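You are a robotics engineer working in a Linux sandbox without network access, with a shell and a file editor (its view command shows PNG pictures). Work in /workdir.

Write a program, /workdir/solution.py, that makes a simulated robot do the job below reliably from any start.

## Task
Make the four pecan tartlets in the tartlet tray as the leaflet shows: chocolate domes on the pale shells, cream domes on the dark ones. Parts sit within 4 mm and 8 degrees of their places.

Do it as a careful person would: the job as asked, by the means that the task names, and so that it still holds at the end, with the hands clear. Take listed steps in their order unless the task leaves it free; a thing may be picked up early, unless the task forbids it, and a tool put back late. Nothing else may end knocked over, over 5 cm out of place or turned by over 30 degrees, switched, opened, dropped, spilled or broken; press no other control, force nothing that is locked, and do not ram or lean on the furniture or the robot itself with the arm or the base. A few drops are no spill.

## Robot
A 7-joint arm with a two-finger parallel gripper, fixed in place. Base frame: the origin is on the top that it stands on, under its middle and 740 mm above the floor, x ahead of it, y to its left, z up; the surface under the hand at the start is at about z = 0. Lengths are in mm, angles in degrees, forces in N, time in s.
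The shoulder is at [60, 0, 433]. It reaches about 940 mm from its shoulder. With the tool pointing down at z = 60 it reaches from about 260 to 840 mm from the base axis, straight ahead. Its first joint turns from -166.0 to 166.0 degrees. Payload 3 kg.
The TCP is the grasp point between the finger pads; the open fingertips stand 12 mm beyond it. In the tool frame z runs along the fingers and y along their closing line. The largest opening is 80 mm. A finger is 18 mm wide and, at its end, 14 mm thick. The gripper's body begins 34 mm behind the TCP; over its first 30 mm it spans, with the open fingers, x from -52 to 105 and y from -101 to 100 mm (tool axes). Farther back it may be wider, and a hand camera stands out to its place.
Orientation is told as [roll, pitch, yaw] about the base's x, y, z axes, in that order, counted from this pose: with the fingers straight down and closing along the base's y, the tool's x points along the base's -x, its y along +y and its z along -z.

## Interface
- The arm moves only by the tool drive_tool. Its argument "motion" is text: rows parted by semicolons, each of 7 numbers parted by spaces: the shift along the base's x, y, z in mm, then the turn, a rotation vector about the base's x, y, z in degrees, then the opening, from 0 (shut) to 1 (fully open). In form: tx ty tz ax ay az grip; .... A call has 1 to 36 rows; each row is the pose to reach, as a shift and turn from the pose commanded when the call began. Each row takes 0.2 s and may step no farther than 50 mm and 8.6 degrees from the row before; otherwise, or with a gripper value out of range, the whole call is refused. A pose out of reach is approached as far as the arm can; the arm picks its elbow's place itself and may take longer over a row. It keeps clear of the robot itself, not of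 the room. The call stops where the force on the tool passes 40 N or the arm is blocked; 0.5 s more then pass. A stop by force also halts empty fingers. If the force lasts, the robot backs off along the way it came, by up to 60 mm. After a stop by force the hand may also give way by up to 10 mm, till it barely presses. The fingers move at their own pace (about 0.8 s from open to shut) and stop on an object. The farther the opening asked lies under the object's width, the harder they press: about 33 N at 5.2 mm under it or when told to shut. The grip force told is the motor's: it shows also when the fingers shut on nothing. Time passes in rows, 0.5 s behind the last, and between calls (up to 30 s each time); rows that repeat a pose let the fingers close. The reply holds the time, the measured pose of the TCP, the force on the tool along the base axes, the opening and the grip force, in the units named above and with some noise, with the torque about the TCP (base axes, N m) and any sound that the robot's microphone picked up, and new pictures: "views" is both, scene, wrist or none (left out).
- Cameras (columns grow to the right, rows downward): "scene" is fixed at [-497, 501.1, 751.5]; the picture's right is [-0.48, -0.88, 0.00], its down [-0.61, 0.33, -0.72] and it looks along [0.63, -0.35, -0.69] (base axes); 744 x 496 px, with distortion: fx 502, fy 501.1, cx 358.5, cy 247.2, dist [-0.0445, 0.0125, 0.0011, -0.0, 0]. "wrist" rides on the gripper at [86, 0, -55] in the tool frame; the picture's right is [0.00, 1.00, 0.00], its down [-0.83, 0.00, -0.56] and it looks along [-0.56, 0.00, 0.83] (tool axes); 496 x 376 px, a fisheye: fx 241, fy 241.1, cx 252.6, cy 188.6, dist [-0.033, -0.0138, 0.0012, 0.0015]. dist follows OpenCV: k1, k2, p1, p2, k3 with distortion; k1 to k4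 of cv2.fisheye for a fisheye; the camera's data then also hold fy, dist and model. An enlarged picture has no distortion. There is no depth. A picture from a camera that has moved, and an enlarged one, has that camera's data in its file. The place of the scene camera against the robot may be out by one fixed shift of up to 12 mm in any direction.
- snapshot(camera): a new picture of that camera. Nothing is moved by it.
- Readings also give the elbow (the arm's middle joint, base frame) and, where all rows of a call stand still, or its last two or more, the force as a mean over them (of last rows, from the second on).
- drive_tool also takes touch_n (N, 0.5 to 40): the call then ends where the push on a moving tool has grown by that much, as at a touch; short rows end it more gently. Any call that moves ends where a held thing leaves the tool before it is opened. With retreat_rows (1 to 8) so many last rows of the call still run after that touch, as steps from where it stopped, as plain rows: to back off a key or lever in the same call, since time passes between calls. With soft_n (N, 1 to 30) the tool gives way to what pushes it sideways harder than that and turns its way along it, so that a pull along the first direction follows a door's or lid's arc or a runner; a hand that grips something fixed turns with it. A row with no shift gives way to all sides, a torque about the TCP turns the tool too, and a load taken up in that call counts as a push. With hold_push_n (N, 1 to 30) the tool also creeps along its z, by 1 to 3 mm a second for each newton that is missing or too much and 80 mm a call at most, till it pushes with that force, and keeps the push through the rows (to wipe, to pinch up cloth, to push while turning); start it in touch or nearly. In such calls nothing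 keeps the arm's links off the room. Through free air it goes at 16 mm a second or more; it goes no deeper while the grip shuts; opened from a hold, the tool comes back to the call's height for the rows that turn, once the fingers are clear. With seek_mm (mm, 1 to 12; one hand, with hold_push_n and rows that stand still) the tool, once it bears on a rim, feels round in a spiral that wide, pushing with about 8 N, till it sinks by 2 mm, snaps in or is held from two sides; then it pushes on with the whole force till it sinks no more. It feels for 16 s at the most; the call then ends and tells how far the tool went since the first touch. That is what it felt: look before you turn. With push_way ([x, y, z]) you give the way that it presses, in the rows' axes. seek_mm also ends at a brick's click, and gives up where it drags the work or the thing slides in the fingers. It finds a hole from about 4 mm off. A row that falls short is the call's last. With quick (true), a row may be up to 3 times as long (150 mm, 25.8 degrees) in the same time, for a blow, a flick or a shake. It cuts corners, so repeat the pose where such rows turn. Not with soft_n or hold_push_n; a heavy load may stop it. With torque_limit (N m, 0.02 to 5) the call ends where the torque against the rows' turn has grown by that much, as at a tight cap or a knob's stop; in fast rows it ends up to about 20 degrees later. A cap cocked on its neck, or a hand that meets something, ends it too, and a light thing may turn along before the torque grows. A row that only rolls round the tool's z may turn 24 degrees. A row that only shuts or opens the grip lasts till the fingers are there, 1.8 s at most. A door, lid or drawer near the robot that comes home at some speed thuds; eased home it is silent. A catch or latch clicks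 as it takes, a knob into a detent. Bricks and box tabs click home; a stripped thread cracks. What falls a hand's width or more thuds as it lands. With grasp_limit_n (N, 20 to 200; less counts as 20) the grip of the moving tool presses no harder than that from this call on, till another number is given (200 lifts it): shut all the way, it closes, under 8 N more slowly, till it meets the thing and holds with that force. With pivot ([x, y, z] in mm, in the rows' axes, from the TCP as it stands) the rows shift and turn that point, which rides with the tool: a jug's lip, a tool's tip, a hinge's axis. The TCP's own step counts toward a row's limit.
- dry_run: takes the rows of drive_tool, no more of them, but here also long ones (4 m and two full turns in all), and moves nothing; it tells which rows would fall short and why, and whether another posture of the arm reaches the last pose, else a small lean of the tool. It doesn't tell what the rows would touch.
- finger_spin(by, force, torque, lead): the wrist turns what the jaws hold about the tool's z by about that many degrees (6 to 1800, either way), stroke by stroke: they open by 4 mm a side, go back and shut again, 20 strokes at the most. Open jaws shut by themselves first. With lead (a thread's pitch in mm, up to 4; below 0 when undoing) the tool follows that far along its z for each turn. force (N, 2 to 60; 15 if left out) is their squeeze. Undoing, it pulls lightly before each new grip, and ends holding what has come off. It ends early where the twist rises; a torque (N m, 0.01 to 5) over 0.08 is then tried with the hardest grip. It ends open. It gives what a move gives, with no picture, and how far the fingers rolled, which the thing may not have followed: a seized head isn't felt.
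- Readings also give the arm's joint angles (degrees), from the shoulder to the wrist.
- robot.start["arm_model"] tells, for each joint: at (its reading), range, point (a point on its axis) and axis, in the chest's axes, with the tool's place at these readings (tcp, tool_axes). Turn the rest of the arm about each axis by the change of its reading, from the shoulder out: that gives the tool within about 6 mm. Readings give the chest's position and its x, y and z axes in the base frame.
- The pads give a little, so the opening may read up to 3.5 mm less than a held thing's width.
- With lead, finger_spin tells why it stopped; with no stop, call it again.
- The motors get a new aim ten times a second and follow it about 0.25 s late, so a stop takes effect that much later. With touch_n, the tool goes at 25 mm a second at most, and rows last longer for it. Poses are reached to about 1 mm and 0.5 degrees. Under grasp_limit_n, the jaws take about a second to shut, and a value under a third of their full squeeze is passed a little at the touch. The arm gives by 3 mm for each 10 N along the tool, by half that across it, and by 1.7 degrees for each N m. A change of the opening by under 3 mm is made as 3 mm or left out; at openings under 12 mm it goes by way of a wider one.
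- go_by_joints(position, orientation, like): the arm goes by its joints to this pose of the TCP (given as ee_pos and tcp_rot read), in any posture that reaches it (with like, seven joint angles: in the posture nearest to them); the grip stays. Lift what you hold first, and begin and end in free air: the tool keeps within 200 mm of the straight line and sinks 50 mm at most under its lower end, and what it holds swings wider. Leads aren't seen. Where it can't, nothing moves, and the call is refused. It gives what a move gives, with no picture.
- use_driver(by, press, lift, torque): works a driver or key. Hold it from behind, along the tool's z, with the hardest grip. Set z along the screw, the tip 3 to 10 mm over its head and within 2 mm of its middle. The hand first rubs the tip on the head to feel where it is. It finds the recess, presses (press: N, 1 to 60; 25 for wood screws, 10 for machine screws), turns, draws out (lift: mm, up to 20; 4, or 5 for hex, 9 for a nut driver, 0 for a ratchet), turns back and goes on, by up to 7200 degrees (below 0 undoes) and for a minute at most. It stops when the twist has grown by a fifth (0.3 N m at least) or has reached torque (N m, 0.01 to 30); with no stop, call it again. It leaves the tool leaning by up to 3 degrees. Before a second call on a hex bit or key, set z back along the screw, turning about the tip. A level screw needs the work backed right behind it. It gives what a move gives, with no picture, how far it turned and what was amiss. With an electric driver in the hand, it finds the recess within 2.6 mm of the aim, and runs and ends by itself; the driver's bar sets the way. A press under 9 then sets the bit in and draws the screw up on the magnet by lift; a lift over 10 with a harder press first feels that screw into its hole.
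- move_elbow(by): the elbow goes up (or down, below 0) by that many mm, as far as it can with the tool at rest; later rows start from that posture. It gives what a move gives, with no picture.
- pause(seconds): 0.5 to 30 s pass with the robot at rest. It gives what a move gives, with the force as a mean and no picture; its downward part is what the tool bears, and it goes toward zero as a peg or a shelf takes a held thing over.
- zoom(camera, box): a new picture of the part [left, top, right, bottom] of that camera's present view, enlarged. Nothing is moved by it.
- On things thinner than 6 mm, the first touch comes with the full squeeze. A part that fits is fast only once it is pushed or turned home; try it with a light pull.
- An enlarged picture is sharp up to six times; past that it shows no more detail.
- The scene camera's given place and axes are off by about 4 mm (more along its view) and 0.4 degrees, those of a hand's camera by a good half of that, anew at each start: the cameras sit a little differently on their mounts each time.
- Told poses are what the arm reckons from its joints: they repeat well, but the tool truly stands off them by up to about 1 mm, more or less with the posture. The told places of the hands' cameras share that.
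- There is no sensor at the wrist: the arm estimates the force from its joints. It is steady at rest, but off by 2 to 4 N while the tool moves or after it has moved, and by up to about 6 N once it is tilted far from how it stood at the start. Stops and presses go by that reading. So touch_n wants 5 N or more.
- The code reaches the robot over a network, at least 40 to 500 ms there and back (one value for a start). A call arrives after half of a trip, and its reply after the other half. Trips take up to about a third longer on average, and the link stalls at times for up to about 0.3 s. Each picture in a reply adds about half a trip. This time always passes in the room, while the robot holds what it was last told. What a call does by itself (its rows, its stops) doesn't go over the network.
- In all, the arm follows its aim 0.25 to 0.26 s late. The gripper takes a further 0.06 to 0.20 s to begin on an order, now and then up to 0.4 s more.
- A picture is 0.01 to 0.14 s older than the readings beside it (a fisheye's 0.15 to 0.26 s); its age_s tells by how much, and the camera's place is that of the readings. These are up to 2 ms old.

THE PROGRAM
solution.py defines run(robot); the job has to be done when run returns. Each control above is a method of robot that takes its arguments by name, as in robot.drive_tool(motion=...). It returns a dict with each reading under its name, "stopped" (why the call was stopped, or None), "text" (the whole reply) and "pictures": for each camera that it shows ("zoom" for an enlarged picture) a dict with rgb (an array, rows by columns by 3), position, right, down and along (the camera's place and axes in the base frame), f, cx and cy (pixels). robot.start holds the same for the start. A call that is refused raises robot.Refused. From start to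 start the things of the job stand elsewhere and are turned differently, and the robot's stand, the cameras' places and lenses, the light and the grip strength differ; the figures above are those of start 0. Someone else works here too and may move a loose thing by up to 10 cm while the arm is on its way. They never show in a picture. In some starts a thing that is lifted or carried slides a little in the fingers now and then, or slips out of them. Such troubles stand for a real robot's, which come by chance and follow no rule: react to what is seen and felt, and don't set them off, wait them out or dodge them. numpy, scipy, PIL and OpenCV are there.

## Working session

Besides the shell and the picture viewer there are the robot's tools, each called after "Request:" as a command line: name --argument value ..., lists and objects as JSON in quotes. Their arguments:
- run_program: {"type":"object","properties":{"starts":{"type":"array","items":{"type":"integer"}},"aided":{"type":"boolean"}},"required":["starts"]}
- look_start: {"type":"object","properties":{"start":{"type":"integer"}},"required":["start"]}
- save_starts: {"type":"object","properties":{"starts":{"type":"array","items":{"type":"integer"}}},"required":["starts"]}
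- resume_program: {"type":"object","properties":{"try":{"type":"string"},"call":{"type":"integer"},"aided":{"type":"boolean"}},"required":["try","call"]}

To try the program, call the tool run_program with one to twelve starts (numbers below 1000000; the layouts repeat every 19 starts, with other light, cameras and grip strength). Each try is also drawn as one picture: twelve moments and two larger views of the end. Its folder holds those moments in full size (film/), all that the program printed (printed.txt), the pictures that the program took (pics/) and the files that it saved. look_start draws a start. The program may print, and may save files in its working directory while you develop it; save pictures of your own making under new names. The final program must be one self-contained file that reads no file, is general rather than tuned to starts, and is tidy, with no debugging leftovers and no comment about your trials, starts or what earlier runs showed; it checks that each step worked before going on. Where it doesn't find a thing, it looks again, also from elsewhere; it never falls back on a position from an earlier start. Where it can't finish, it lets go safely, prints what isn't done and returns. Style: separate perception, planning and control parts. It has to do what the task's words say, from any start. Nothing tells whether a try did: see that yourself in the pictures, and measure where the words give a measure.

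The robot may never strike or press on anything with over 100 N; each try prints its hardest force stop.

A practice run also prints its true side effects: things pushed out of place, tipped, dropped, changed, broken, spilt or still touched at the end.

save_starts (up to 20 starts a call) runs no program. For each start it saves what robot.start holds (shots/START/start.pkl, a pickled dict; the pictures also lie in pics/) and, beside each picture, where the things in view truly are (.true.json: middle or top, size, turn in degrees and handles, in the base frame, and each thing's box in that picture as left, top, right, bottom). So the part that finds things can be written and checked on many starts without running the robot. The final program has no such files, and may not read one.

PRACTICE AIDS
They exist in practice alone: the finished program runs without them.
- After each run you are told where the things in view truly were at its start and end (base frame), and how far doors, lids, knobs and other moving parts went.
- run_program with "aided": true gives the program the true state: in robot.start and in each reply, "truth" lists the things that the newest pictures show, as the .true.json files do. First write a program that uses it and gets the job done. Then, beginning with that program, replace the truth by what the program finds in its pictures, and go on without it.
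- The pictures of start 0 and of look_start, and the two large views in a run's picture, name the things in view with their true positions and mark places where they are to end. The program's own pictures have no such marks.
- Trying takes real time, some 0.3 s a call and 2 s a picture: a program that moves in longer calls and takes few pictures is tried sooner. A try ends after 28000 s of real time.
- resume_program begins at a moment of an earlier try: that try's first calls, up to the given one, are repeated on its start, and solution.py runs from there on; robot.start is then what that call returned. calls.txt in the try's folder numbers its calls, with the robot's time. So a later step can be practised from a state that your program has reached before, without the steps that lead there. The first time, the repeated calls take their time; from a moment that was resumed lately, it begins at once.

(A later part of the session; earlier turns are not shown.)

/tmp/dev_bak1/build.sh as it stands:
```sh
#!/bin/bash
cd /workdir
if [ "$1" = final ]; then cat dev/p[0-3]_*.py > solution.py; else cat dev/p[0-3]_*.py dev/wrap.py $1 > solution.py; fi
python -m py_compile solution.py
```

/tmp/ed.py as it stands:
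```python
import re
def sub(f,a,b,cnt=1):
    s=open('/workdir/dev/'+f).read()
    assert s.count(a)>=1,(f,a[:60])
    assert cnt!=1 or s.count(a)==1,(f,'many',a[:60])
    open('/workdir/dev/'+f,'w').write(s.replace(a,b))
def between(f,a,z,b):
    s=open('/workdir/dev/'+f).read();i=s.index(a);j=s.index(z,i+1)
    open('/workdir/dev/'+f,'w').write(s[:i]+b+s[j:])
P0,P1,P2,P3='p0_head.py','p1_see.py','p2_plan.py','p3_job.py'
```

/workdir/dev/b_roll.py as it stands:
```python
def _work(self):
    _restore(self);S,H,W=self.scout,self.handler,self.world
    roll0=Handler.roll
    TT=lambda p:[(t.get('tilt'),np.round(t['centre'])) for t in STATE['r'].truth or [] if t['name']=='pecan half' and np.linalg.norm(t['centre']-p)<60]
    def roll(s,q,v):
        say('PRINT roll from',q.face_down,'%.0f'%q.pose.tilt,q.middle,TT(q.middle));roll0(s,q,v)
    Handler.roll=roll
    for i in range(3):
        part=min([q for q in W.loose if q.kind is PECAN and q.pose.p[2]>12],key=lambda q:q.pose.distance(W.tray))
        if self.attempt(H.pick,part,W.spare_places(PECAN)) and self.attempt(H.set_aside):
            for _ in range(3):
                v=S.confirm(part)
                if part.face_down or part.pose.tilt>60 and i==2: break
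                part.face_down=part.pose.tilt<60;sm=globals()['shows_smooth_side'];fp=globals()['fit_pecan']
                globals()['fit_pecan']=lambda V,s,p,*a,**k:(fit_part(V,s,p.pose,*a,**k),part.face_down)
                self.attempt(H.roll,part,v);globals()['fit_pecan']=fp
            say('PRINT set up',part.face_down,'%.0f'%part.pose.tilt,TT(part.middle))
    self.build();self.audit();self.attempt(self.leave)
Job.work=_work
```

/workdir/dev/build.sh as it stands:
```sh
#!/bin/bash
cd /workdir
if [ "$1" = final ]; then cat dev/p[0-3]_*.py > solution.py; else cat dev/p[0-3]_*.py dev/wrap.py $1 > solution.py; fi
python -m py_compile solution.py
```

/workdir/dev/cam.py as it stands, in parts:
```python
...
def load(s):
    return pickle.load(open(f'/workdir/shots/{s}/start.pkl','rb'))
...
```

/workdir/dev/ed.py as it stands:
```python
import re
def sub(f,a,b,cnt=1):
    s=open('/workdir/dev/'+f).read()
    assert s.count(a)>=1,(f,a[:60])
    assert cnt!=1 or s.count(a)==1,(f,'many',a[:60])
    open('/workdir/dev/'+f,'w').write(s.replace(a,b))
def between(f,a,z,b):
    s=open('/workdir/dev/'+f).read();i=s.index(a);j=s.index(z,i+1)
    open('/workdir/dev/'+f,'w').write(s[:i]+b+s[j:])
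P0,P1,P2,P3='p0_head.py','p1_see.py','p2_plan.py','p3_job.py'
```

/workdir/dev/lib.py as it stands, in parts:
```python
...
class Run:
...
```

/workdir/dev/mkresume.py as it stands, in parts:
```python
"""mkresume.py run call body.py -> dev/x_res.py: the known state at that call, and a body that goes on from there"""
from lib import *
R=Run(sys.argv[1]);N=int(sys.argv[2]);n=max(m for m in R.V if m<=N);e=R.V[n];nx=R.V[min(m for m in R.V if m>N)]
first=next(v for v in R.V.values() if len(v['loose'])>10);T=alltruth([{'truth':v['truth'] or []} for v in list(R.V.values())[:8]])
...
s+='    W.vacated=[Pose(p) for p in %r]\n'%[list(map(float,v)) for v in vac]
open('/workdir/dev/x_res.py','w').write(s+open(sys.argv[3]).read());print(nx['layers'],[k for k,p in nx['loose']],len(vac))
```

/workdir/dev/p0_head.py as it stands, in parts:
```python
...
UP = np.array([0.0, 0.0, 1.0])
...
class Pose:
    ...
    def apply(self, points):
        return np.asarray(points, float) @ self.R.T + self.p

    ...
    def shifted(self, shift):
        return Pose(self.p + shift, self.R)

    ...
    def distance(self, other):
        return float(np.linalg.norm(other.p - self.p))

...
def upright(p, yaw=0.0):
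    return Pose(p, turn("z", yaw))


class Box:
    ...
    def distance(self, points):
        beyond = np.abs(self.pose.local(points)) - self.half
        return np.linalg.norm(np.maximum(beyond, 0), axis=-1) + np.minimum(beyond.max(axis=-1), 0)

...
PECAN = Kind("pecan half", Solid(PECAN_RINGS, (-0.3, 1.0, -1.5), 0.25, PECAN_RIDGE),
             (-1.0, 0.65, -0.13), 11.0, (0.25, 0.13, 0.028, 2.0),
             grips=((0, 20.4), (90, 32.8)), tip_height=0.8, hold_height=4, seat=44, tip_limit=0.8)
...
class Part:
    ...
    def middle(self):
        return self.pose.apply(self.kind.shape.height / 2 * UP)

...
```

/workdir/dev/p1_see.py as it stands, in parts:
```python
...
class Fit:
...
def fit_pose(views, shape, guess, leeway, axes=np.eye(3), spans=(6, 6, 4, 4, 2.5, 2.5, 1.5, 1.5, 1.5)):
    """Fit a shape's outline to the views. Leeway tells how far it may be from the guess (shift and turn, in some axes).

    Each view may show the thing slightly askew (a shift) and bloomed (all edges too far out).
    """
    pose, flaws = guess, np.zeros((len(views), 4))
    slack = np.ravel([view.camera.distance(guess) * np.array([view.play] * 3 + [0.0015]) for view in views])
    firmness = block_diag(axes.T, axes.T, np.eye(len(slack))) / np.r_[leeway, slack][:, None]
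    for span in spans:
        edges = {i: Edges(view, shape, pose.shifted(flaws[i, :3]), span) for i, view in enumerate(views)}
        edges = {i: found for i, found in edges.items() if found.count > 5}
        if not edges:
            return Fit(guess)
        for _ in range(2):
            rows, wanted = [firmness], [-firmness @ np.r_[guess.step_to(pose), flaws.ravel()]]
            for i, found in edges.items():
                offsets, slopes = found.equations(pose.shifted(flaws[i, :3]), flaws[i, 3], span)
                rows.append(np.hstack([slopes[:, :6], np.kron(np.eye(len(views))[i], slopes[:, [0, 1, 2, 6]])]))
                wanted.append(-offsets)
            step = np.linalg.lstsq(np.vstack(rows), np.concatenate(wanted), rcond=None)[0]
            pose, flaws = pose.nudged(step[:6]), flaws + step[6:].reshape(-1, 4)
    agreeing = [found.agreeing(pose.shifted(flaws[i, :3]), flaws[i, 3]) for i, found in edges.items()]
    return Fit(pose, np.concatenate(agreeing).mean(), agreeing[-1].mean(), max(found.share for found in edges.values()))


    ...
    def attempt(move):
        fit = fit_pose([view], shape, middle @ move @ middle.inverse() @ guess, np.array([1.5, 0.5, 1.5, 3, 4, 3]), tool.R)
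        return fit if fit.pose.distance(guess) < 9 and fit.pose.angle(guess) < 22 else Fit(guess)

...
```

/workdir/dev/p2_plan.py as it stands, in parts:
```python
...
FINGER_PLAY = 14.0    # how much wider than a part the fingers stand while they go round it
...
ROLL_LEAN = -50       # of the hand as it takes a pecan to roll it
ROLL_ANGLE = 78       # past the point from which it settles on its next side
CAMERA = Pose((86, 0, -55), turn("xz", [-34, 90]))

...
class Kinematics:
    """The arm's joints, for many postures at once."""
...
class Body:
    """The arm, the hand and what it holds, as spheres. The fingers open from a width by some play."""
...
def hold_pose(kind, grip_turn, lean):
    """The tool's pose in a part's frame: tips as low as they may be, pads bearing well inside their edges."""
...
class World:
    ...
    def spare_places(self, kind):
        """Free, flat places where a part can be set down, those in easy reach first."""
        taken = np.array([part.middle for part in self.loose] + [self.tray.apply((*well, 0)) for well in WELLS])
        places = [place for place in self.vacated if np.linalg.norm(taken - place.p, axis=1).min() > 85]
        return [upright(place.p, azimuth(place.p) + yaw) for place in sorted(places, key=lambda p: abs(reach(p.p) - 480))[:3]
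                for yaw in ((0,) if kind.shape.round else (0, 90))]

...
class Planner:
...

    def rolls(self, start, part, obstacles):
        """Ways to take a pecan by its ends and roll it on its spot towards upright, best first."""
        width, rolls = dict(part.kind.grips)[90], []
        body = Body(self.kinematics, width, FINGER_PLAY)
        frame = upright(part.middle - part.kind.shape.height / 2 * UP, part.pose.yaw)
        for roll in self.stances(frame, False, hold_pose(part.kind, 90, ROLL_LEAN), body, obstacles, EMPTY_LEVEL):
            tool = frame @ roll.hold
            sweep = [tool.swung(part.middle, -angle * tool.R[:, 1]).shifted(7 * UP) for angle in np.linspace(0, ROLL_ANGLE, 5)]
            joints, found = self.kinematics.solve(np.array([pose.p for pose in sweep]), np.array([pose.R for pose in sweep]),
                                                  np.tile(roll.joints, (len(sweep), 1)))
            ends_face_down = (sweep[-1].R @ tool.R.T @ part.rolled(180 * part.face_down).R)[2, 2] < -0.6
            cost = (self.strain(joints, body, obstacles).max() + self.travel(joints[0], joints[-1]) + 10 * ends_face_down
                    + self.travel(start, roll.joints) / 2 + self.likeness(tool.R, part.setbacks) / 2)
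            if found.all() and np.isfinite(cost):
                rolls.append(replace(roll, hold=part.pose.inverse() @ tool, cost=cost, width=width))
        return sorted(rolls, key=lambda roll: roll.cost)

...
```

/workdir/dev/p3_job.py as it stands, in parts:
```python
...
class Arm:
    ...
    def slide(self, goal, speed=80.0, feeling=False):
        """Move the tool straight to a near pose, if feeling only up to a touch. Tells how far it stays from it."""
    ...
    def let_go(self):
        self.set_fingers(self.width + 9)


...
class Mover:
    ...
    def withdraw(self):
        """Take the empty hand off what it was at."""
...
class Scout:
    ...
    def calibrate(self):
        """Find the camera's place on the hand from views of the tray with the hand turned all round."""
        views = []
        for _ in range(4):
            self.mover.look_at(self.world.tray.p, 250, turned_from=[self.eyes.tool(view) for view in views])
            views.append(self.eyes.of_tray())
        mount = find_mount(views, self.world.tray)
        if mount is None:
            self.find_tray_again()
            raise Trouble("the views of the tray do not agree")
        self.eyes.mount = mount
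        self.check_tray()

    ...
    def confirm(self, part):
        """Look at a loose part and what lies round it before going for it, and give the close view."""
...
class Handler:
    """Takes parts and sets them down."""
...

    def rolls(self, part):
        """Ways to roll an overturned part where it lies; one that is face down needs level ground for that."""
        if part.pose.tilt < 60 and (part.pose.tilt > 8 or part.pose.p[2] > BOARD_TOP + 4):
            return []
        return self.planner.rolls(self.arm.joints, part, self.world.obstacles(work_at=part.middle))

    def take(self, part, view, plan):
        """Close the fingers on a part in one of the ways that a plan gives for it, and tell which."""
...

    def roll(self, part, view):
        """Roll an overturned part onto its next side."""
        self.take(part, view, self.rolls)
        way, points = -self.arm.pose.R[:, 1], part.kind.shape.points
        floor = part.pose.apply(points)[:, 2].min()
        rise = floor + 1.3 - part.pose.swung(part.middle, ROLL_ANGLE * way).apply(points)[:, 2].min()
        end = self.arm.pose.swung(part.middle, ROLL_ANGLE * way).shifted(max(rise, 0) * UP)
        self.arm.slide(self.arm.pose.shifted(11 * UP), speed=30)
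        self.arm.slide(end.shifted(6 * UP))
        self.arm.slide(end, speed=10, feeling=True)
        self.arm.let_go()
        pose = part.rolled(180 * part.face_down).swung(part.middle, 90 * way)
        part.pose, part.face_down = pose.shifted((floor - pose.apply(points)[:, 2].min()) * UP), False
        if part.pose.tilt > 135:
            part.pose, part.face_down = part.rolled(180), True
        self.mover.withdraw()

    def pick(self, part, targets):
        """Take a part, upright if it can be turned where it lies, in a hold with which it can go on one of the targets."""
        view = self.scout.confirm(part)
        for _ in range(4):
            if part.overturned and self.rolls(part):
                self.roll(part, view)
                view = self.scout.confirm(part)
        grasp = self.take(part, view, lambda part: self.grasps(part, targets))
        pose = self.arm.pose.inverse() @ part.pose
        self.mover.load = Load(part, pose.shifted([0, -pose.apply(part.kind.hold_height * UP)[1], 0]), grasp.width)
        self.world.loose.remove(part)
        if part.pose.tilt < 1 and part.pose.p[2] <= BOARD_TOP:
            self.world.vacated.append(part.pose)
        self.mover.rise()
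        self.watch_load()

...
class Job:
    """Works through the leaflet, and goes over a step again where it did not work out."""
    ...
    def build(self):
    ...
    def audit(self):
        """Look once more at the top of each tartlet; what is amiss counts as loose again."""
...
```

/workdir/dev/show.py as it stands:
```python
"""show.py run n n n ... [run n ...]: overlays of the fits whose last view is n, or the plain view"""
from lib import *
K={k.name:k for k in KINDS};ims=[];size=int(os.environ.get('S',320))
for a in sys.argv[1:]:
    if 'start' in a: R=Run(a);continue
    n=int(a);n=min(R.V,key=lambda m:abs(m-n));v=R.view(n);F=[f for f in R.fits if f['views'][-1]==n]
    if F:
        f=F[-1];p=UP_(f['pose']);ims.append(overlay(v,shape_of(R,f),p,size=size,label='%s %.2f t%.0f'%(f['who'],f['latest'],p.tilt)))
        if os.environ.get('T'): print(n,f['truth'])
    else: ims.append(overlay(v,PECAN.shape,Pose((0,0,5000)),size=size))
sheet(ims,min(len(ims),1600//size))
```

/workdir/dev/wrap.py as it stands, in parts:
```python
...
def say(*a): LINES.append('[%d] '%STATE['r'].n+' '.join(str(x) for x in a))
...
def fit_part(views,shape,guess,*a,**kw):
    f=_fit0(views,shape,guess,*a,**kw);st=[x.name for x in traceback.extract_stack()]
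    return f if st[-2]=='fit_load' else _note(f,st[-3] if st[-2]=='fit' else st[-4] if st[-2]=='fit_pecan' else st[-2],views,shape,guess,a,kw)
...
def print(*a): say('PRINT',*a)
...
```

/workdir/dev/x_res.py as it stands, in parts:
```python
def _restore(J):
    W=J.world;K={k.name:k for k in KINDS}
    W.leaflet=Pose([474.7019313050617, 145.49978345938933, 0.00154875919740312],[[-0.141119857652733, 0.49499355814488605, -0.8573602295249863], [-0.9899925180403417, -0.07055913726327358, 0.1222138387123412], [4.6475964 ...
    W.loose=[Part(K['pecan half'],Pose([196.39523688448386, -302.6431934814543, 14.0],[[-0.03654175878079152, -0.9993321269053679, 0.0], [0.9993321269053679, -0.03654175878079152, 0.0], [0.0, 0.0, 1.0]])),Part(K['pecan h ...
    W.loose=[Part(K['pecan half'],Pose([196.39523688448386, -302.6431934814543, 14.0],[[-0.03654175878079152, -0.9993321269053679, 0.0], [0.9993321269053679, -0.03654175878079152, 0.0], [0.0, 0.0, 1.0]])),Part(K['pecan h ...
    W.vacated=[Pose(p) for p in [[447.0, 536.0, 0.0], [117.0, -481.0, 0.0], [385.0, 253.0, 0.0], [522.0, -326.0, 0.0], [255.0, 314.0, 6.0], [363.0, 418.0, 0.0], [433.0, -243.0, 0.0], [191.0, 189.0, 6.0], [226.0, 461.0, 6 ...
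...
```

Request:
resume_program --try "031_start7" --call 479 --aided true

```text
start 7: the program crashed; ended at 596 s after 0 calls; force stops 0; side effects: none; picture: runs/036_start7/film.png
truly, at the start (base frame, mm): tartlet tray middle [274.0, 28.0, 8.0], turned -87.0 degrees; plain tartlet shell middle [447.0, 536.0, 10.0], turned -165.0 degrees; pecan filling disc middle [133.0, 517.0, 11.0], turned 113.0 degrees; chocolate dome middle [117.0, -481.0, 9.0], turned 133.0 degrees; pecan half middle [204.0, -153.0, 19.0], turned -88.0 degrees; cocoa tartlet shell middle [101.0, 290.0, 14.0], turned 89.0 degrees; pecan filling disc middle [385.0, 253.0, 8.0], turned 106.0 degrees; bourbon cream dome middle [522.0, -326.0, 9.0], turned -162.0 degrees; pecan half middle [202.0, -228.0, 19.0], turned -96.0 degrees; cocoa tartlet shell middle [255.0, 314.0, 16.0], turned -176.0 degrees; pecan filling disc middle [363.0, 418.0, 8.0], turned 98.0 degrees; bourbon cream dome middle [433.0, -243.0, 9.0], turned -21.0 degrees; pecan half middle [199.0, -302.0, 19.0], turned -88.0 degrees; plain tartlet shell middle [191.0, 189.0, 16.0], turned 66.0 degrees; pecan filling disc middle [226.0, 461.0, 14.0], turned 132.0 degrees; chocolate dome middle [352.0, -330.0, 13.0], turned -130.0 degrees
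truly, at the end (base frame, mm): tartlet tray middle [274.0, 28.0, 8.0], turned -87.0 degrees; plain tartlet shell middle [332.0, -13.0, 17.0], turned -95.0 degrees; pecan filling disc middle [332.0, -13.0, 19.0], turned -137.0 degrees; chocolate dome middle [334.0, -13.0, 35.0], turned -119.0 degrees; pecan half middle [204.0, -153.0, 19.0], turned -88.0 degrees; cocoa tartlet shell middle [326.0, 76.0, 17.0], turned 53.0 degrees; pecan filling disc middle [239.0, 72.0, 19.0], turned -49.0 degrees; bourbon cream dome middle [328.0, 77.0, 35.0], turned -115.0 degrees; pecan half middle [202.0, -228.0, 19.0], turned -96.0 degrees; cocoa tartlet shell middle [243.0, -19.0, 17.0], turned 17.0 degrees; pecan filling disc middle [244.0, -19.0, 19.0], turned -85.0 degrees; bourbon cream dome middle [243.0, -19.0, 35.0], turned 134.0 degrees; pecan half middle [199.0, -302.0, 19.0], turned -88.0 degrees; plain tartlet shell middle [237.0, 71.0, 17.0], turned 61.0 degrees; pecan filling disc middle [327.0, 76.0, 19.0], turned -142.0 degrees; chocolate dome middle [239.0, 71.0, 35.0], turned 72.0 degrees
Traceback (most recent call last):
  File "solution.py", line 2040, in run
    t0=time.time();r=STATE['r']=_R(robot);job=STATE['job']=Job(r)
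                                                           ~~~^^^
  File "solution.py", line 1843, in __init__
    self.eyes = Eyes(robot, self.arm, self.world)
                ~~~~^^^^^^^^^^^^^^^^^^^^^^^^^^^^^
  File "solution.py", line 1393, in __init__
    self.lens = View(robot.start["pictures"]["wrist"], Pose(), [])
                     ~~~~~~~~~~~~~~~~~~~~~~~^^^^^^^^^
KeyError: 'wrist'
```

```bash
cd /workdir/dev; python - <<'E'
s=open('mkresume.py').read()
s=s.replace("open('/workdir/dev/x_res.py'","""st=pickle.load(open(sorted(glob.glob('/workdir/shots/*/start.pkl'))[0],'rb'));J=lambda x:json.dumps(x,default=lambda a:a.tolist())
s+='_K0=Kinematics.__init__\\ndef _K1(s,start): _K0(s,start if "arm_model" in start else %s)\\nKinematics.__init__=_K1\\n'%J({k:st[k] for k in('arm_model','chest position','chest axes')})
open('/workdir/dev/x_res.py'""").replace("nx=R.V[min(m for m in R.V if m>N)]","nx=R.V[min(m for m in R.V if m>N+1)]")
open('mkresume.py','w').write(s)
E
python mkresume.py 031_start7 478 b_roll.py; cd ..; dev/build.sh dev/x_res.py; tail -c 2500 dev/x_res.py | head -c 600
```

```text
{(-45, 56): 3, (45, 56): 3, (-45, -34): 3, (45, -34): 3} ['pecan half', 'pecan half', 'pecan half', 'pecan half'] 9
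.9917522206736903, 0.0], [0.9917522206736903, -0.12816993714909852, 0.0], [0.0, 0.0, 1.0]]))];W.layers={(-45, 56): 3, (45, 56): 3, (-45, -34): 3, (45, -34): 3}
    W.vacated=[Pose(p) for p in [[447.0, 536.0, 0.0], [117.0, -481.0, 0.0], [385.0, 253.0, 0.0], [522.0, -326.0, 0.0], [255.0, 314.0, 6.0], [363.0, 418.0, 0.0], [433.0, -243.0, 0.0], [191.0, 189.0, 6.0], [226.0, 461.0, 6.0]]]
_K0=Kinematics.__init__
def _K1(s,start): _K0(s,start if "arm_model" in start else {"arm_model": {"at": [6.21, -7.69, 2.81, 148.19, 0.61, 39.43, 8.58], "range": [[-164.0, 164.0], [-99.0, 99.0], [-164.0, 164.0], [6.
```

Request:
resume_program --try "031_start7" --call 478 --aided true

```text
start 7: the program ran to its end; ended at 10598 s after 7827 calls; force stops 0; side effects: none; picture: runs/037_start7/film.png
truly, at the start (base frame, mm): tartlet tray middle [274.0, 28.0, 8.0], turned -87.0 degrees; plain tartlet shell middle [447.0, 536.0, 10.0], turned -165.0 degrees; pecan filling disc middle [133.0, 517.0, 11.0], turned 113.0 degrees; chocolate dome middle [117.0, -481.0, 9.0], turned 133.0 degrees; pecan half middle [204.0, -153.0, 19.0], turned -88.0 degrees; cocoa tartlet shell middle [101.0, 290.0, 14.0], turned 89.0 degrees; pecan filling disc middle [385.0, 253.0, 8.0], turned 106.0 degrees; bourbon cream dome middle [522.0, -326.0, 9.0], turned -162.0 degrees; pecan half middle [202.0, -228.0, 19.0], turned -96.0 degrees; cocoa tartlet shell middle [255.0, 314.0, 16.0], turned -176.0 degrees; pecan filling disc middle [363.0, 418.0, 8.0], turned 98.0 degrees; bourbon cream dome middle [433.0, -243.0, 9.0], turned -21.0 degrees; pecan half middle [199.0, -302.0, 19.0], turned -88.0 degrees; plain tartlet shell middle [191.0, 189.0, 16.0], turned 66.0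 degrees; pecan filling disc middle [226.0, 461.0, 14.0], turned 132.0 degrees; chocolate dome middle [352.0, -330.0, 13.0], turned -130.0 degrees
truly, at the end (base frame, mm): tartlet tray middle [274.0, 28.0, 8.0], turned -87.0 degrees; plain tartlet shell middle [332.0, -13.0, 17.0], turned -95.0 degrees; pecan filling disc middle [332.0, -13.0, 19.0], turned -137.0 degrees; chocolate dome middle [334.0, -13.0, 35.0], turned -119.0 degrees; pecan half middle [100.0, -484.0, 5.0], turned -83.0 degrees; cocoa tartlet shell middle [326.0, 76.0, 17.0], turned 53.0 degrees; pecan filling disc middle [239.0, 72.0, 19.0], turned -49.0 degrees; bourbon cream dome middle [328.0, 77.0, 35.0], turned -115.0 degrees; pecan half middle [245.0, 454.0, 11.0], turned -109.0 degrees; cocoa tartlet shell middle [243.0, -19.0, 17.0], turned 17.0 degrees; pecan filling disc middle [244.0, -19.0, 19.0], turned -85.0 degrees; bourbon cream dome middle [243.0, -19.0, 35.0], turned 134.0 degrees; pecan half middle [442.0, -292.0, 5.0], turned -37.0 degrees; plain tartlet shell middle [237.0, 71.0, 17.0], turned 61.0 degrees; pecan filling disc middle [327.0, 76.0, 19.0], turned -142.0 degrees; chocolate dome middle [239.0, 71.0, 35.0], turned 72.0 degrees
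TRUE 1.6 1.0 0.7 0.7 | 0.6 1.0 1.6 1.6 | 1.2 2.0 1.3 0.7 | - - - -
calls 7827 real 3897 cpu 512 layers [3, 3, 3, 3] troubles 198
```

```bash
cd /workdir; grep -E "PRINT" runs/037_start7/log.txt | cut -c1-130 | head -34; python - <<'E'
import re,collections
L=[l for l in open('/workdir/runs/037_start7/log.txt') if 'PRINT' in l]
print(collections.Counter(re.sub(r'\[.*?\]|\d+','',l.split('PRINT')[1])[:32] for l in L).most_common(12))
print(collections.Counter(m for l in L if 'roll from' in l for m in re.findall(r'\[\((\d+),',l)))
E
```

```text
[43] PRINT roll from True 0 [ 117.  -481.1    5. ] [(0, array([ 117., -482.,    5.]))]
[70] PRINT set up True 0 [(180, array([ 100., -484.,    5.]))]
[107] PRINT roll from True 0 [226.2 460.5  11. ] [(0, array([226., 461.,  11.]))]
[138] PRINT set up True 0 [(180, array([245., 454.,  11.]))]
[174] PRINT roll from True 0 [ 433.1 -244.1    5. ] [(0, array([ 433., -245.,    5.]))]
[208] PRINT set up True 0 [(180, array([ 445., -229.,    5.]))]
[212] PRINT roll from True 0 [ 445.  -228.4   11. ] [(180, array([ 445., -229.,    5.]))]
[244] PRINT roll from True 0 [ 438.8 -240.4    5. ] [(180, array([ 439., -241.,    5.]))]
[277] PRINT roll from True 0 [ 432.7 -252.5    5. ] [(180, array([ 433., -253.,    5.]))]
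[310] PRINT roll from True 0 [ 426.9 -264.6   11. ] [(180, array([ 426., -265.,    5.]))]
[379] PRINT roll from True 0 [ 419.4 -278.1    5. ] [(180, array([ 420., -279.,    5.]))]
[414] PRINT roll from True 0 [ 407.8 -287.2    5. ] [(180, array([ 408., -288.,    5.]))]
[448] PRINT roll from True 0 [ 417.6 -277.    11. ] [(180, array([ 417., -277.,    5.]))]
[485] PRINT roll from True 0 [ 411.3 -289.1    5. ] [(180, array([ 411., -290.,    5.]))]
[551] PRINT roll from True 0 [ 420.  -278.7    5. ] [(180, array([ 420., -279.,    5.]))]
[585] PRINT roll from True 0 [ 411.6 -291.2    5. ] [(180, array([ 411., -292.,    5.]))]
[618] PRINT roll from True 0 [ 404.8 -303.     5. ] [(180, array([ 405., -303.,    5.]))]
[649] PRINT roll from True 0 [ 398.4 -315.3   11. ] [(180, array([ 398., -316.,    5.]))]
[714] PRINT roll from True 0 [ 391.  -326.4    5. ] [(180, array([ 391., -327.,    5.]))]
[748] PRINT roll from True 0 [ 401.4 -315.4   11. ] [(180, array([ 402., -316.,    5.]))]
[777] PRINT roll from True 0 [ 414.2 -303.8   11. ] [(180, array([ 414., -305.,    5.]))]
[813] PRINT roll from True 0 [ 425.2 -291.7   11. ] [(180, array([ 425., -292.,    5.]))]
[876] PRINT roll from True 0 [ 436.3 -281.7    5. ] [(180, array([ 436., -282.,    5.]))]
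[910] PRINT roll from True 0 [ 428.9 -293.     5. ] [(180, array([ 428., -294.,    5.]))]
[943] PRINT roll from True 0 [ 421.8 -303.6    5. ] [(180, array([ 422., -304.,    5.]))]
[977] PRINT roll from True 0 [ 430.2 -293.5   11. ] [(180, array([ 430., -294.,    5.]))]
[1042] PRINT roll from True 0 [ 420.5 -302.5    5. ] [(180, array([ 421., -303.,    5.]))]
[1075] PRINT roll from True 0 [ 429.4 -292.8    5. ] [(180, array([ 429., -293.,    5.]))]
[1103] PRINT roll from True 0 [ 436.9 -282.5   11. ] [(180, array([ 437., -283.,    5.]))]
[1139] PRINT roll from True 0 [ 430.2 -292.8   11. ] [(180, array([ 430., -293.,    5.]))]
[1207] PRINT roll from True 0 [ 423.1 -302.4    5. ] [(180, array([ 423., -303.,    5.]))]
[1235] PRINT roll from True 0 [ 432.3 -291.5    5. ] [(180, array([ 432., -292.,    5.]))]
[1267] PRINT roll from True 0 [ 442.6 -278.    11. ] [(180, array([ 442., -279.,    5.]))]
[1301] PRINT roll from True 0 [ 434.6 -287.7    5. ] [(180, array([ 434., -288.,    5.]))]
[(' roll from True   ))]\n', 195), (' set up True  ))]\n', 3)]
Counter({'180': 187, '0': 3, '179': 3, '102': 2})
```

```bash
cd /workdir/dev; python - <<'E'
from ed import *
between(P2,'    def rolls(self','        for roll in self.stances','''    def rolls(self, start, part, obstacles):
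        """Ways to roll an overturned pecan on its spot, best first: over its end if face down, else about its length."""
        (grip_turn, width), rolls = part.kind.grips[part.pose.tilt > 60], []
        body = Body(self.kinematics, width, FINGER_PLAY)
        frame = upright(part.middle - part.kind.shape.height / 2 * UP, part.pose.yaw)
''')
sub(P2,'hold_pose(part.kind, 90, ROLL_LEAN)','hold_pose(part.kind, grip_turn, ROLL_LEAN)')
sub(P2,'''ROLL_ANGLE = 78       # past the point from which it settles on its next side
''','''ROLL_ANGLE = 78       # as far as the hand can then swing over the table
ROLL_OVER_END = ((-16, 15.0), (-7, 14.3), (1, 10.8))  # the way of its middle from there: onward, and over the table
''')
between(P3,'    def roll(self, part, view):','    def pick(self','''    def roll(self, part, view):
        """Turn an overturned part upright. One that is face down is stood on its end and eased over that."""
        self.take(part, view, self.rolls)
        axis, floor = -self.arm.pose.R[:, 1], part.pose.apply(part.kind.shape.points)[:, 2].min()
        swung = self.arm.pose.swung(part.middle, ROLL_ANGLE * axis).shifted((floor - part.middle[2]) * UP)
        way = ROLL_OVER_END[0 if part.pose.tilt < 60 else -1:]
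        poses = [swung.shifted(onward * np.cross(axis, UP) + height * UP) for onward, height in way]
        self.arm.slide(self.arm.pose.shifted(16 * UP), speed=30)
        self.arm.slide(poses[0].shifted(7 * UP))
        for pose in poses:
            self.arm.slide(pose, speed=10, feeling=True)
        self.arm.let_go()
        part.pose, part.face_down = upright([*part.middle[:2], floor], part.pose.yaw), False
        self.mover.withdraw()

''')
sub(P3,'''        for _ in range(4):
            if part.overturned and self.rolls(part):''','''        for _ in range(2):
            if part.overturned and self.rolls(part):''')
sub('wrap.py',"            s.n+=1\n","            s.n+=1\n            if s.n>STATE.get('cap',1500): raise RuntimeError('call cap')\n")
E
cat > b_roll.py <<'E'
STATE['cap']=420
def _work(self):
    _restore(self);S,H,W=self.scout,self.handler,self.world
    roll0=Handler.roll
    TT=lambda p:[(t.get('tilt'),np.round(t['centre'])) for t in STATE['r'].truth or [] if t['name']=='pecan half' and np.linalg.norm(t['centre']-p)<60]
    def roll(s,q,v):
        say('PRINT roll from',q.face_down,'%.0f'%q.pose.tilt,q.middle,TT(q.middle));roll0(s,q,v)
    Handler.roll=roll
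    for i in range(3):
        part=min([q for q in W.loose if q.kind is PECAN and q.pose.p[2]>12],key=lambda q:q.pose.distance(W.tray))
        if self.attempt(H.pick,part,W.spare_places(PECAN)) and self.attempt(H.set_aside):
            v=S.confirm(part);part.face_down=True;fp=globals()['fit_pecan']
            globals()['fit_pecan']=lambda V,s,p,*a,**k:(fit_part(V,s,p.pose,*a,**k),part.face_down)
            self.attempt(H.roll,part,v);globals()['fit_pecan']=fp
            v=S.confirm(part)
            if part.overturned: self.attempt(H.roll,part,v);S.confirm(part)
            say('PRINT end',part.face_down,'%.0f'%part.pose.tilt,TT(part.middle))
Job.work=_work
E
python mkresume.py 031_start7 478 b_roll.py; cd ..; dev/build.sh dev/x_res.py
```

```text
{(-45, 56): 3, (45, 56): 3, (-45, -34): 3, (45, -34): 3} ['pecan half', 'pecan half', 'pecan half', 'pecan half'] 9
```

Request:
resume_program --try "031_start7" --call 478 --aided true

```text
start 7: the program ran to its end; ended at 1005 s after 316 calls; force stops 0; side effects: none; picture: runs/038_start7/film.png
truly, at the start (base frame, mm): tartlet tray middle [274.0, 28.0, 8.0], turned -87.0 degrees; plain tartlet shell middle [447.0, 536.0, 10.0], turned -165.0 degrees; pecan filling disc middle [133.0, 517.0, 11.0], turned 113.0 degrees; chocolate dome middle [117.0, -481.0, 9.0], turned 133.0 degrees; pecan half middle [204.0, -153.0, 19.0], turned -88.0 degrees; cocoa tartlet shell middle [101.0, 290.0, 14.0], turned 89.0 degrees; pecan filling disc middle [385.0, 253.0, 8.0], turned 106.0 degrees; bourbon cream dome middle [522.0, -326.0, 9.0], turned -162.0 degrees; pecan half middle [202.0, -228.0, 19.0], turned -96.0 degrees; cocoa tartlet shell middle [255.0, 314.0, 16.0], turned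 -176.0 degrees; pecan filling disc middle [363.0, 418.0, 8.0], turned 98.0 degrees; bourbon cream dome middle [433.0, -243.0, 9.0], turned -21.0 degrees; pecan half middle [199.0, -302.0, 19.0], turned -88.0 degrees; plain tartlet shell middle [191.0, 189.0, 16.0], turned 66.0 degrees; pecan filling disc middle [226.0, 461.0, 14.0], turned 132.0 degrees; chocolate dome middle [352.0, -330.0, 13.0], turned -130.0 degrees
truly, at the end (base frame, mm): tartlet tray middle [274.0, 28.0, 8.0], turned -87.0 degrees; plain tartlet shell middle [332.0, -13.0, 17.0], turned -95.0 degrees; pecan filling disc middle [332.0, -13.0, 19.0], turned -137.0 degrees; chocolate dome middle [334.0, -13.0, 35.0], turned -119.0 degrees; pecan half middle [115.0, -451.0, 5.0], turned -84.0 degrees; cocoa tartlet shell middle [326.0, 76.0, 17.0], turned 53.0 degrees; pecan filling disc middle [239.0, 72.0, 19.0], turned -49.0 degrees; bourbon cream dome middle [328.0, 77.0, 35.0], turned -115.0 degrees; pecan half middle [220.0, 439.0, 11.0], turned 68.0 degrees; cocoa tartlet shell middle [243.0, -19.0, 17.0], turned 17.0 degrees; pecan filling disc middle [244.0, -19.0, 19.0], turned -85.0 degrees; bourbon cream dome middle [243.0, -19.0, 35.0], turned 134.0 degrees; pecan half middle [411.0, -228.0, 5.0], turned -33.0 degrees; plain tartlet shell middle [237.0, 71.0, 17.0], turned 61.0 degrees; pecan filling disc middle [327.0, 76.0, 19.0], turned -142.0 degrees; chocolate dome middle [239.0, 71.0, 35.0], turned 72.0 degrees
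TRUE 1.6 1.0 0.7 0.7 | 0.6 1.0 1.6 1.6 | 1.2 2.0 1.3 0.7 | - - - -
calls 316 real 149 cpu 10 layers [3, 3, 3, 3] troubles 9
```

```bash
cd /workdir; d=$(ls -d runs/* | tail -1); grep -E "PRINT|STOP|GRIP" $d/log.txt | cut -c1-150 | head -34
```

```text
[17] GRIP True 19.4>19.7/1.2
[38] PRINT roll from True 0 [ 116.8 -477.6    5. ] [(0, array([ 117., -479.,    5.]))]
[58] GRIP True 19.8>19.7/1.1 18.2>19.5/3.0
[74] PRINT roll from True 0 [ 113.  -459.3    5. ] [(117, array([ 118., -478.,   15.]))]
[94] GRIP True 20.0>20.0/0.8 18.4>19.5/3.1
[110] PRINT end False 0 [(0, array([ 115., -451.,    5.]))]
[126] GRIP True 19.7>19.7/1.4
[141] PRINT roll from True 0 [226.6 461.2  11. ] [(0, array([226., 462.,  11.]))]
[162] GRIP True 19.7>20.0/1.0 18.4>19.5/2.9
[178] PRINT roll from True 0 [221.8 443.4  11. ] [(180, array([221., 445.,  11.]))]
[199] GRIP True 19.8>20.0/1.1 18.4>19.5/2.8
[216] PRINT end False 0 [(0, array([220., 439.,  11.]))]
[232] GRIP True 19.2>19.6/1.4
[246] PRINT roll from True 0 [ 432.9 -243.5    5. ] [(0, array([ 433., -244.,    5.]))]
[265] GRIP True 20.1>20.0/0.7 18.4>19.5/3.0
[281] PRINT roll from True 0 [ 418.6 -234.4    5. ] [(180, array([ 419., -234.,    5.]))]
[301] GRIP True 20.2>20.2/0.4 18.4>19.5/2.9
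[316] PRINT end False 0 [(0, array([ 411., -228.,    5.]))]
```

```bash
cd /workdir/dev; S=260 python show.py 038_start7 38 74 110 216 281 316
```

```text
(no output)
```

View /tmp/a.png

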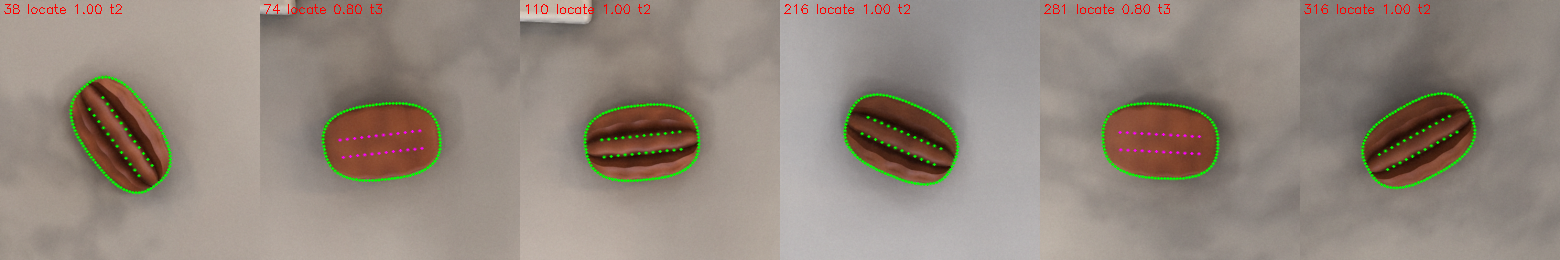

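```bash
cd /workdir/dev; python - <<'E'
from ed import *
sub(P3,'''        poses = [swung.shifted(onward * np.cross(axis, UP) + height * UP) for onward, height in way]
''','''        onward = np.cross(axis, UP)
        poses = [swung.shifted(distance * onward + height * UP) for distance, height in way]
''')
sub(P3,'upright([*part.middle[:2], floor], part.pose.yaw), False','upright([*(part.middle + 12 * onward)[:2], floor], part.pose.yaw), False')
E
cat > b_draw.py <<'E'
STATE['cap']=420
def _work(self):
    _restore(self);S,H,W=self.scout,self.handler,self.world
    TT=lambda:[(np.round(t['centre']),t['yaw']) for t in STATE['r'].truth or [] if t['name']=='tartlet tray']
    for way in([60,0,0],[-30,20,0]):
        W.tray_home=W.tray.p+way
        say('PRINT before',W.tray.p,W.tray.yaw,TT());self.attempt(H.draw_tray_back);say('PRINT after',W.tray.p,W.tray.yaw,TT())
    self.build();self.audit();self.attempt(self.leave)
Job.work=_work
E
python mkresume.py 031_start7 478 b_draw.py; cd ..; dev/build.sh dev/x_res.py
```

```text
{(-45, 56): 3, (45, 56): 3, (-45, -34): 3, (45, -34): 3} ['pecan half', 'pecan half', 'pecan half', 'pecan half'] 9
```

Request:
resume_program --try "031_start7" --call 478 --aided true

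```text
start 7: the program ran to its end; ended at 832 s after 191 calls; force stops 2, the hardest at 40 N; side effects: none; picture: runs/039_start7/film.png
truly, at the start (base frame, mm): tartlet tray middle [274.0, 28.0, 8.0], turned -87.0 degrees; plain tartlet shell middle [447.0, 536.0, 10.0], turned -165.0 degrees; pecan filling disc middle [133.0, 517.0, 11.0], turned 113.0 degrees; chocolate dome middle [117.0, -481.0, 9.0], turned 133.0 degrees; pecan half middle [204.0, -153.0, 19.0], turned -88.0 degrees; cocoa tartlet shell middle [101.0, 290.0, 14.0], turned 89.0 degrees; pecan filling disc middle [385.0, 253.0, 8.0], turned 106.0 degrees; bourbon cream dome middle [522.0, -326.0, 9.0], turned -162.0 degrees; pecan half middle [202.0, -228.0, 19.0], turned -96.0 degrees; cocoa tartlet shell middle [255.0, 314.0, 16.0], turned -176.0 degrees; pecan filling disc middle [363.0, 418.0, 8.0], turned 98.0 degrees; bourbon cream dome middle [433.0, -243.0, 9.0], turned -21.0 degrees; pecan half middle [199.0, -302.0, 19.0], turned -88.0 degrees; plain tartlet shell middle [191.0, 189.0, 16.0], turned 66.0 degrees; pecan filling disc middle [226.0, 461.0, 14.0], turned 132.0 degrees; chocolate dome middle [352.0, -330.0, 13.0], turned -130.0 degrees
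truly, at the end (base frame, mm): tartlet tray middle [274.0, 28.0, 8.0], turned -86.0 degrees; plain tartlet shell middle [332.0, -13.0, 17.0], turned -95.0 degrees; pecan filling disc middle [332.0, -13.0, 19.0], turned -137.0 degrees; chocolate dome middle [334.0, -13.0, 35.0], turned -119.0 degrees; pecan half middle [237.0, 71.0, 49.0], turned -87.0 degrees; cocoa tartlet shell middle [326.0, 76.0, 17.0], turned 53.0 degrees; pecan filling disc middle [239.0, 72.0, 19.0], turned -49.0 degrees; bourbon cream dome middle [328.0, 77.0, 35.0], turned -115.0 degrees; pecan half middle [241.0, -19.0, 49.0], turned -88.0 degrees; cocoa tartlet shell middle [243.0, -19.0, 17.0], turned 17.0 degrees; pecan filling disc middle [244.0, -19.0, 19.0], turned -85.0 degrees; bourbon cream dome middle [243.0, -18.0, 35.0], turned 134.0 degrees; pecan half middle [328.0, 77.0, 49.0], turned 94.0 degrees; plain tartlet shell middle [237.0, 71.0, 17.0], turned 61.0 degrees; pecan filling disc middle [327.0, 76.0, 19.0], turned -142.0 degrees; chocolate dome middle [239.0, 71.0, 35.0], turned 72.0 degrees
TRUE 1.1 1.0 0.5 0.3 | 0.8 1.0 2.5 0.8 | 1.3 1.0 2.1 1.3 | 1.3y0 - 0.5y1 2.2y2
calls 191 real 107 cpu 10 layers [4, 4, 4, 4] troubles 4
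```

```bash
cd /workdir; d=$(ls -d runs/* | tail -1); grep -E "PRINT|STOP" $d/log.txt | cut -c1-190 | head -24; cd dev; python - <<'E'
from lib import *
R=Run(sorted(glob.glob('/workdir/runs/*'))[-1])
for e in R.log:
    if e['t']=='call' and e['n']<=22 and e['k']=='drive_tool': r=e['r'];print(e['n'],e['k'],r['ee_pos'],r['tcp_rot'],r['gripper_width'],r['wrist_force'],(r['stopped'] or '')[:50])
E
```

```text
[0] PRINT before [273.9  28.2   0. ] -86.41860579958859 []
[7] STOP drive_tool stopped in row 12: the force on the tool passed its limit at 40 N (the read [292.6, 29.6, 27.0] [0.2, 0.9, 2.4] 0.1
[13] PRINT after [274.4  27.8   0. ] -86.423570205949 [(array([275.,  28.,   8.]), -87.0)]
[13] PRINT before [274.4  27.8   0. ] -86.423570205949 [(array([275.,  28.,   8.]), -87.0)]
[19] STOP drive_tool stopped in row 14: the force on the tool passed its limit at 40 N (the read [277.8, 34.0, 27.3] [-0.4, 5.0, 12.9] 0.0
[25] PRINT after [273.8  27.9   0. ] -86.46350276673213 [(array([274.,  28.,   8.]), -86.0)]
5 drive_tool [284.5, 29.3, 77.1] [0.1, -0.2, 15.1] 0.0 [1.3, -0.8, 1.5] 
6 drive_tool [285.4, 28.5, 29.2] [0.1, 0.4, 15.1] 0.0 [2.4, 0.7, 1.8] 
7 drive_tool [292.6, 29.6, 27.0] [0.1, 0.3, 15.1] 0.0 [0.2, 0.9, 2.4] stopped in row 12: the force on the tool passed it
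8 drive_tool [292.8, 29.3, 82.5] [0.1, 0.3, 15.1] 0.0 [0.7, 1.3, 0.2] 
9 drive_tool [292.8, 29.3, 82.4] [0.1, 0.3, 15.1] 79.5 [0.7, 1.4, 0.2] 
17 drive_tool [285.6, 28.4, 77.2] [0.0, 0.1, 14.9] 0.0 [0.0, 0.1, 1.8] 
18 drive_tool [285.7, 28.5, 29.1] [0.0, 0.1, 14.9] 0.0 [1.2, 0.5, 2.5] 
19 drive_tool [277.8, 34.0, 27.3] [0.0, 0.1, 14.9] 1.3 [-0.4, 5.0, 12.9] stopped in row 14: the force on the tool passed it
20 drive_tool [278.9, 33.5, 82.0] [0.0, 0.0, 14.9] 0.0 [1.2, -0.2, -0.5] 
21 drive_tool [278.9, 33.5, 81.9] [0.0, 0.0, 14.9] 79.9 [1.2, -0.2, -0.5] 
```

```bash
cd /workdir/dev; cat t_moved.py | head -20; python t_moved.py 02 03[01] 2>&1 | tail -40 | cut -c1-170; grep -E "PRINT|SURVEY" ../runs/031_start20/log.txt | cut -c1-120; cat t_seat.py | head -30
```

```text
from lib import *
for d in sorted(sum((glob.glob('/workdir/runs/'+a+'*') for a in sys.argv[1:]),[])):
    if not os.path.exists(d+'/log.pkl'): continue
    R=Run(d);seen=[];out=[]
    V=[e for e in R.V.values() if e['truth']]
    for i,e in enumerate(V):
        for t in e['truth']:
            c=np.array(t['centre'])
            if not any(n==t['name'] and np.linalg.norm(c-p)<12 for n,p in seen):
                near=min([(np.linalg.norm(c-p),tuple(p.tolist())) for n,p in seen if n==t['name']],default=None)
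                seen.append((t['name'],c))
                if i>6 and near and (t['name']=='tartlet tray' or (near[0]<115 and c[2]<21 and not e['load'] and e['tray'] and not World.on_tray(R.world(e['n']),c))):
                    out.append('[%d] %s %s<-%s tool %s'%(e['n'],t['name'],c.tolist(),near[1],np.int32(e['tool'][0]).tolist()))
    print(os.path.basename(d),*out[:4],sep='\n   ')
   [63] plain tartlet shell [644.0, 71.0, 10.0]<-(734.0, 104.0, 10.0) tool [735, 104, 66]
020_start6
026_start20
   [55] tartlet tray [256.0, 59.0, 8.0]<-(328.0, 4.0, 8.0) tool [272, -9, 64]
   [528] pecan half [416.0, 352.0, 5.0]<-(417.0, 352.0, 45.0) tool [145, -275, 99]
   [552] pecan half [579.0, -14.0, 5.0]<-(579.0, -14.0, 46.0) tool [579, 49, 105]
026_start3
026_start4
026_start6
027_start0
027_start2
027_start20
027_start3
027_start5
027_start7
027_start8
027_start9
   [395] chocolate dome [353.0, -418.0, 9.0]<-(267.0, -389.0, 9.0) tool [267, -389, 60]
028_start0
029_start10
   [79] plain tartlet shell [628.0, -18.0, 10.0]<-(597.0, -72.0, 10.0) tool [596, -71, 65]
029_start11
   [225] pecan filling disc [99.0, 309.0, 8.0]<-(119.0, 244.0, 8.0) tool [119, 245, 36]
029_start12
029_start13
029_start14
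   [418] pecan half [15.0, -261.0, 11.0]<-(23.0, -281.0, 19.0) tool [350, -45, 135]
029_start16
   [44] plain tartlet shell [289.0, 340.0, 16.0]<-(279.0, 280.0, 16.0) tool [278, 279, 67]
029_start17
   [559] bourbon cream dome [259.0, 438.0, 15.0]<-(259.0, 438.0, 49.0) tool [344, -17, 92]
029_start18
030_start16
031_start14
031_start16
031_start17
   [297] pecan filling disc [416.0, 632.0, 8.0]<-(360.0, 692.0, 8.0) tool [359, 691, 65]
031_start20
031_start5
031_start7
[20] SURVEY tray [326.5   3.7   0. ] -130.2 mount [0. 0. 0.] loose 16
from lib import *
rows=[]
for d in sorted(glob.glob('/workdir/runs/02[3-9]_*/log.pkl')):
    log=pickle.load(open(d,'rb'));V=[e for e in log if e['t']=='view' and e.get('tray') is not None and e.get('leaflet') is not None]
    if V: rows.append((int(d.split('start')[1].split('/')[0])%19,V[0]))
start=pickle.load(open(glob.glob('/workdir/shots/*/start.pkl')[0],'rb'));K=Kinematics(start);PL=Planner(K);q0=np.array(start['joint angles'])
for s,e in sorted(dict(rows).items()):
    W=World();W.tray=UP_(e['tray']);W.leaflet=UP_(e['leaflet']);out=[]
    near=min(WELLS,key=lambda w:reach(W.seat(w,0).p))
    if reach(W.seat(near,0).p)>230: print(s,'far',np.int32(W.seat(near,0).p));continue
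    for L in range(4):
        W.layers={w:L+(w!=near and W.open_wells()[0]!=near and False) for w in WELLS};k=RECIPE[near][L];seat=W.seat(near,L);o=[]
        for guard in (0,1):
            ob=W.obstacles(work_at=seat.p)
            if not guard: ob.blocks=ob.blocks[:-1]
            r=[(min(x.cost for x in S),len(S),angle_between(h.R[:,2],-UP)) for h,w,_ in PL.holds(k) if (S:=PL.seatings(q0,seat,k,h,w,ob))]
            o.append('%d/%d c%.1f'%(len(r),sum(x[1] for x in r),min([x[0] for x in r],default=99)))
        out.append(' > '.join(o))
    print(s,np.int32(seat.p[:2]),'%.0f'%reach(seat.p),' | '.join(out))
```

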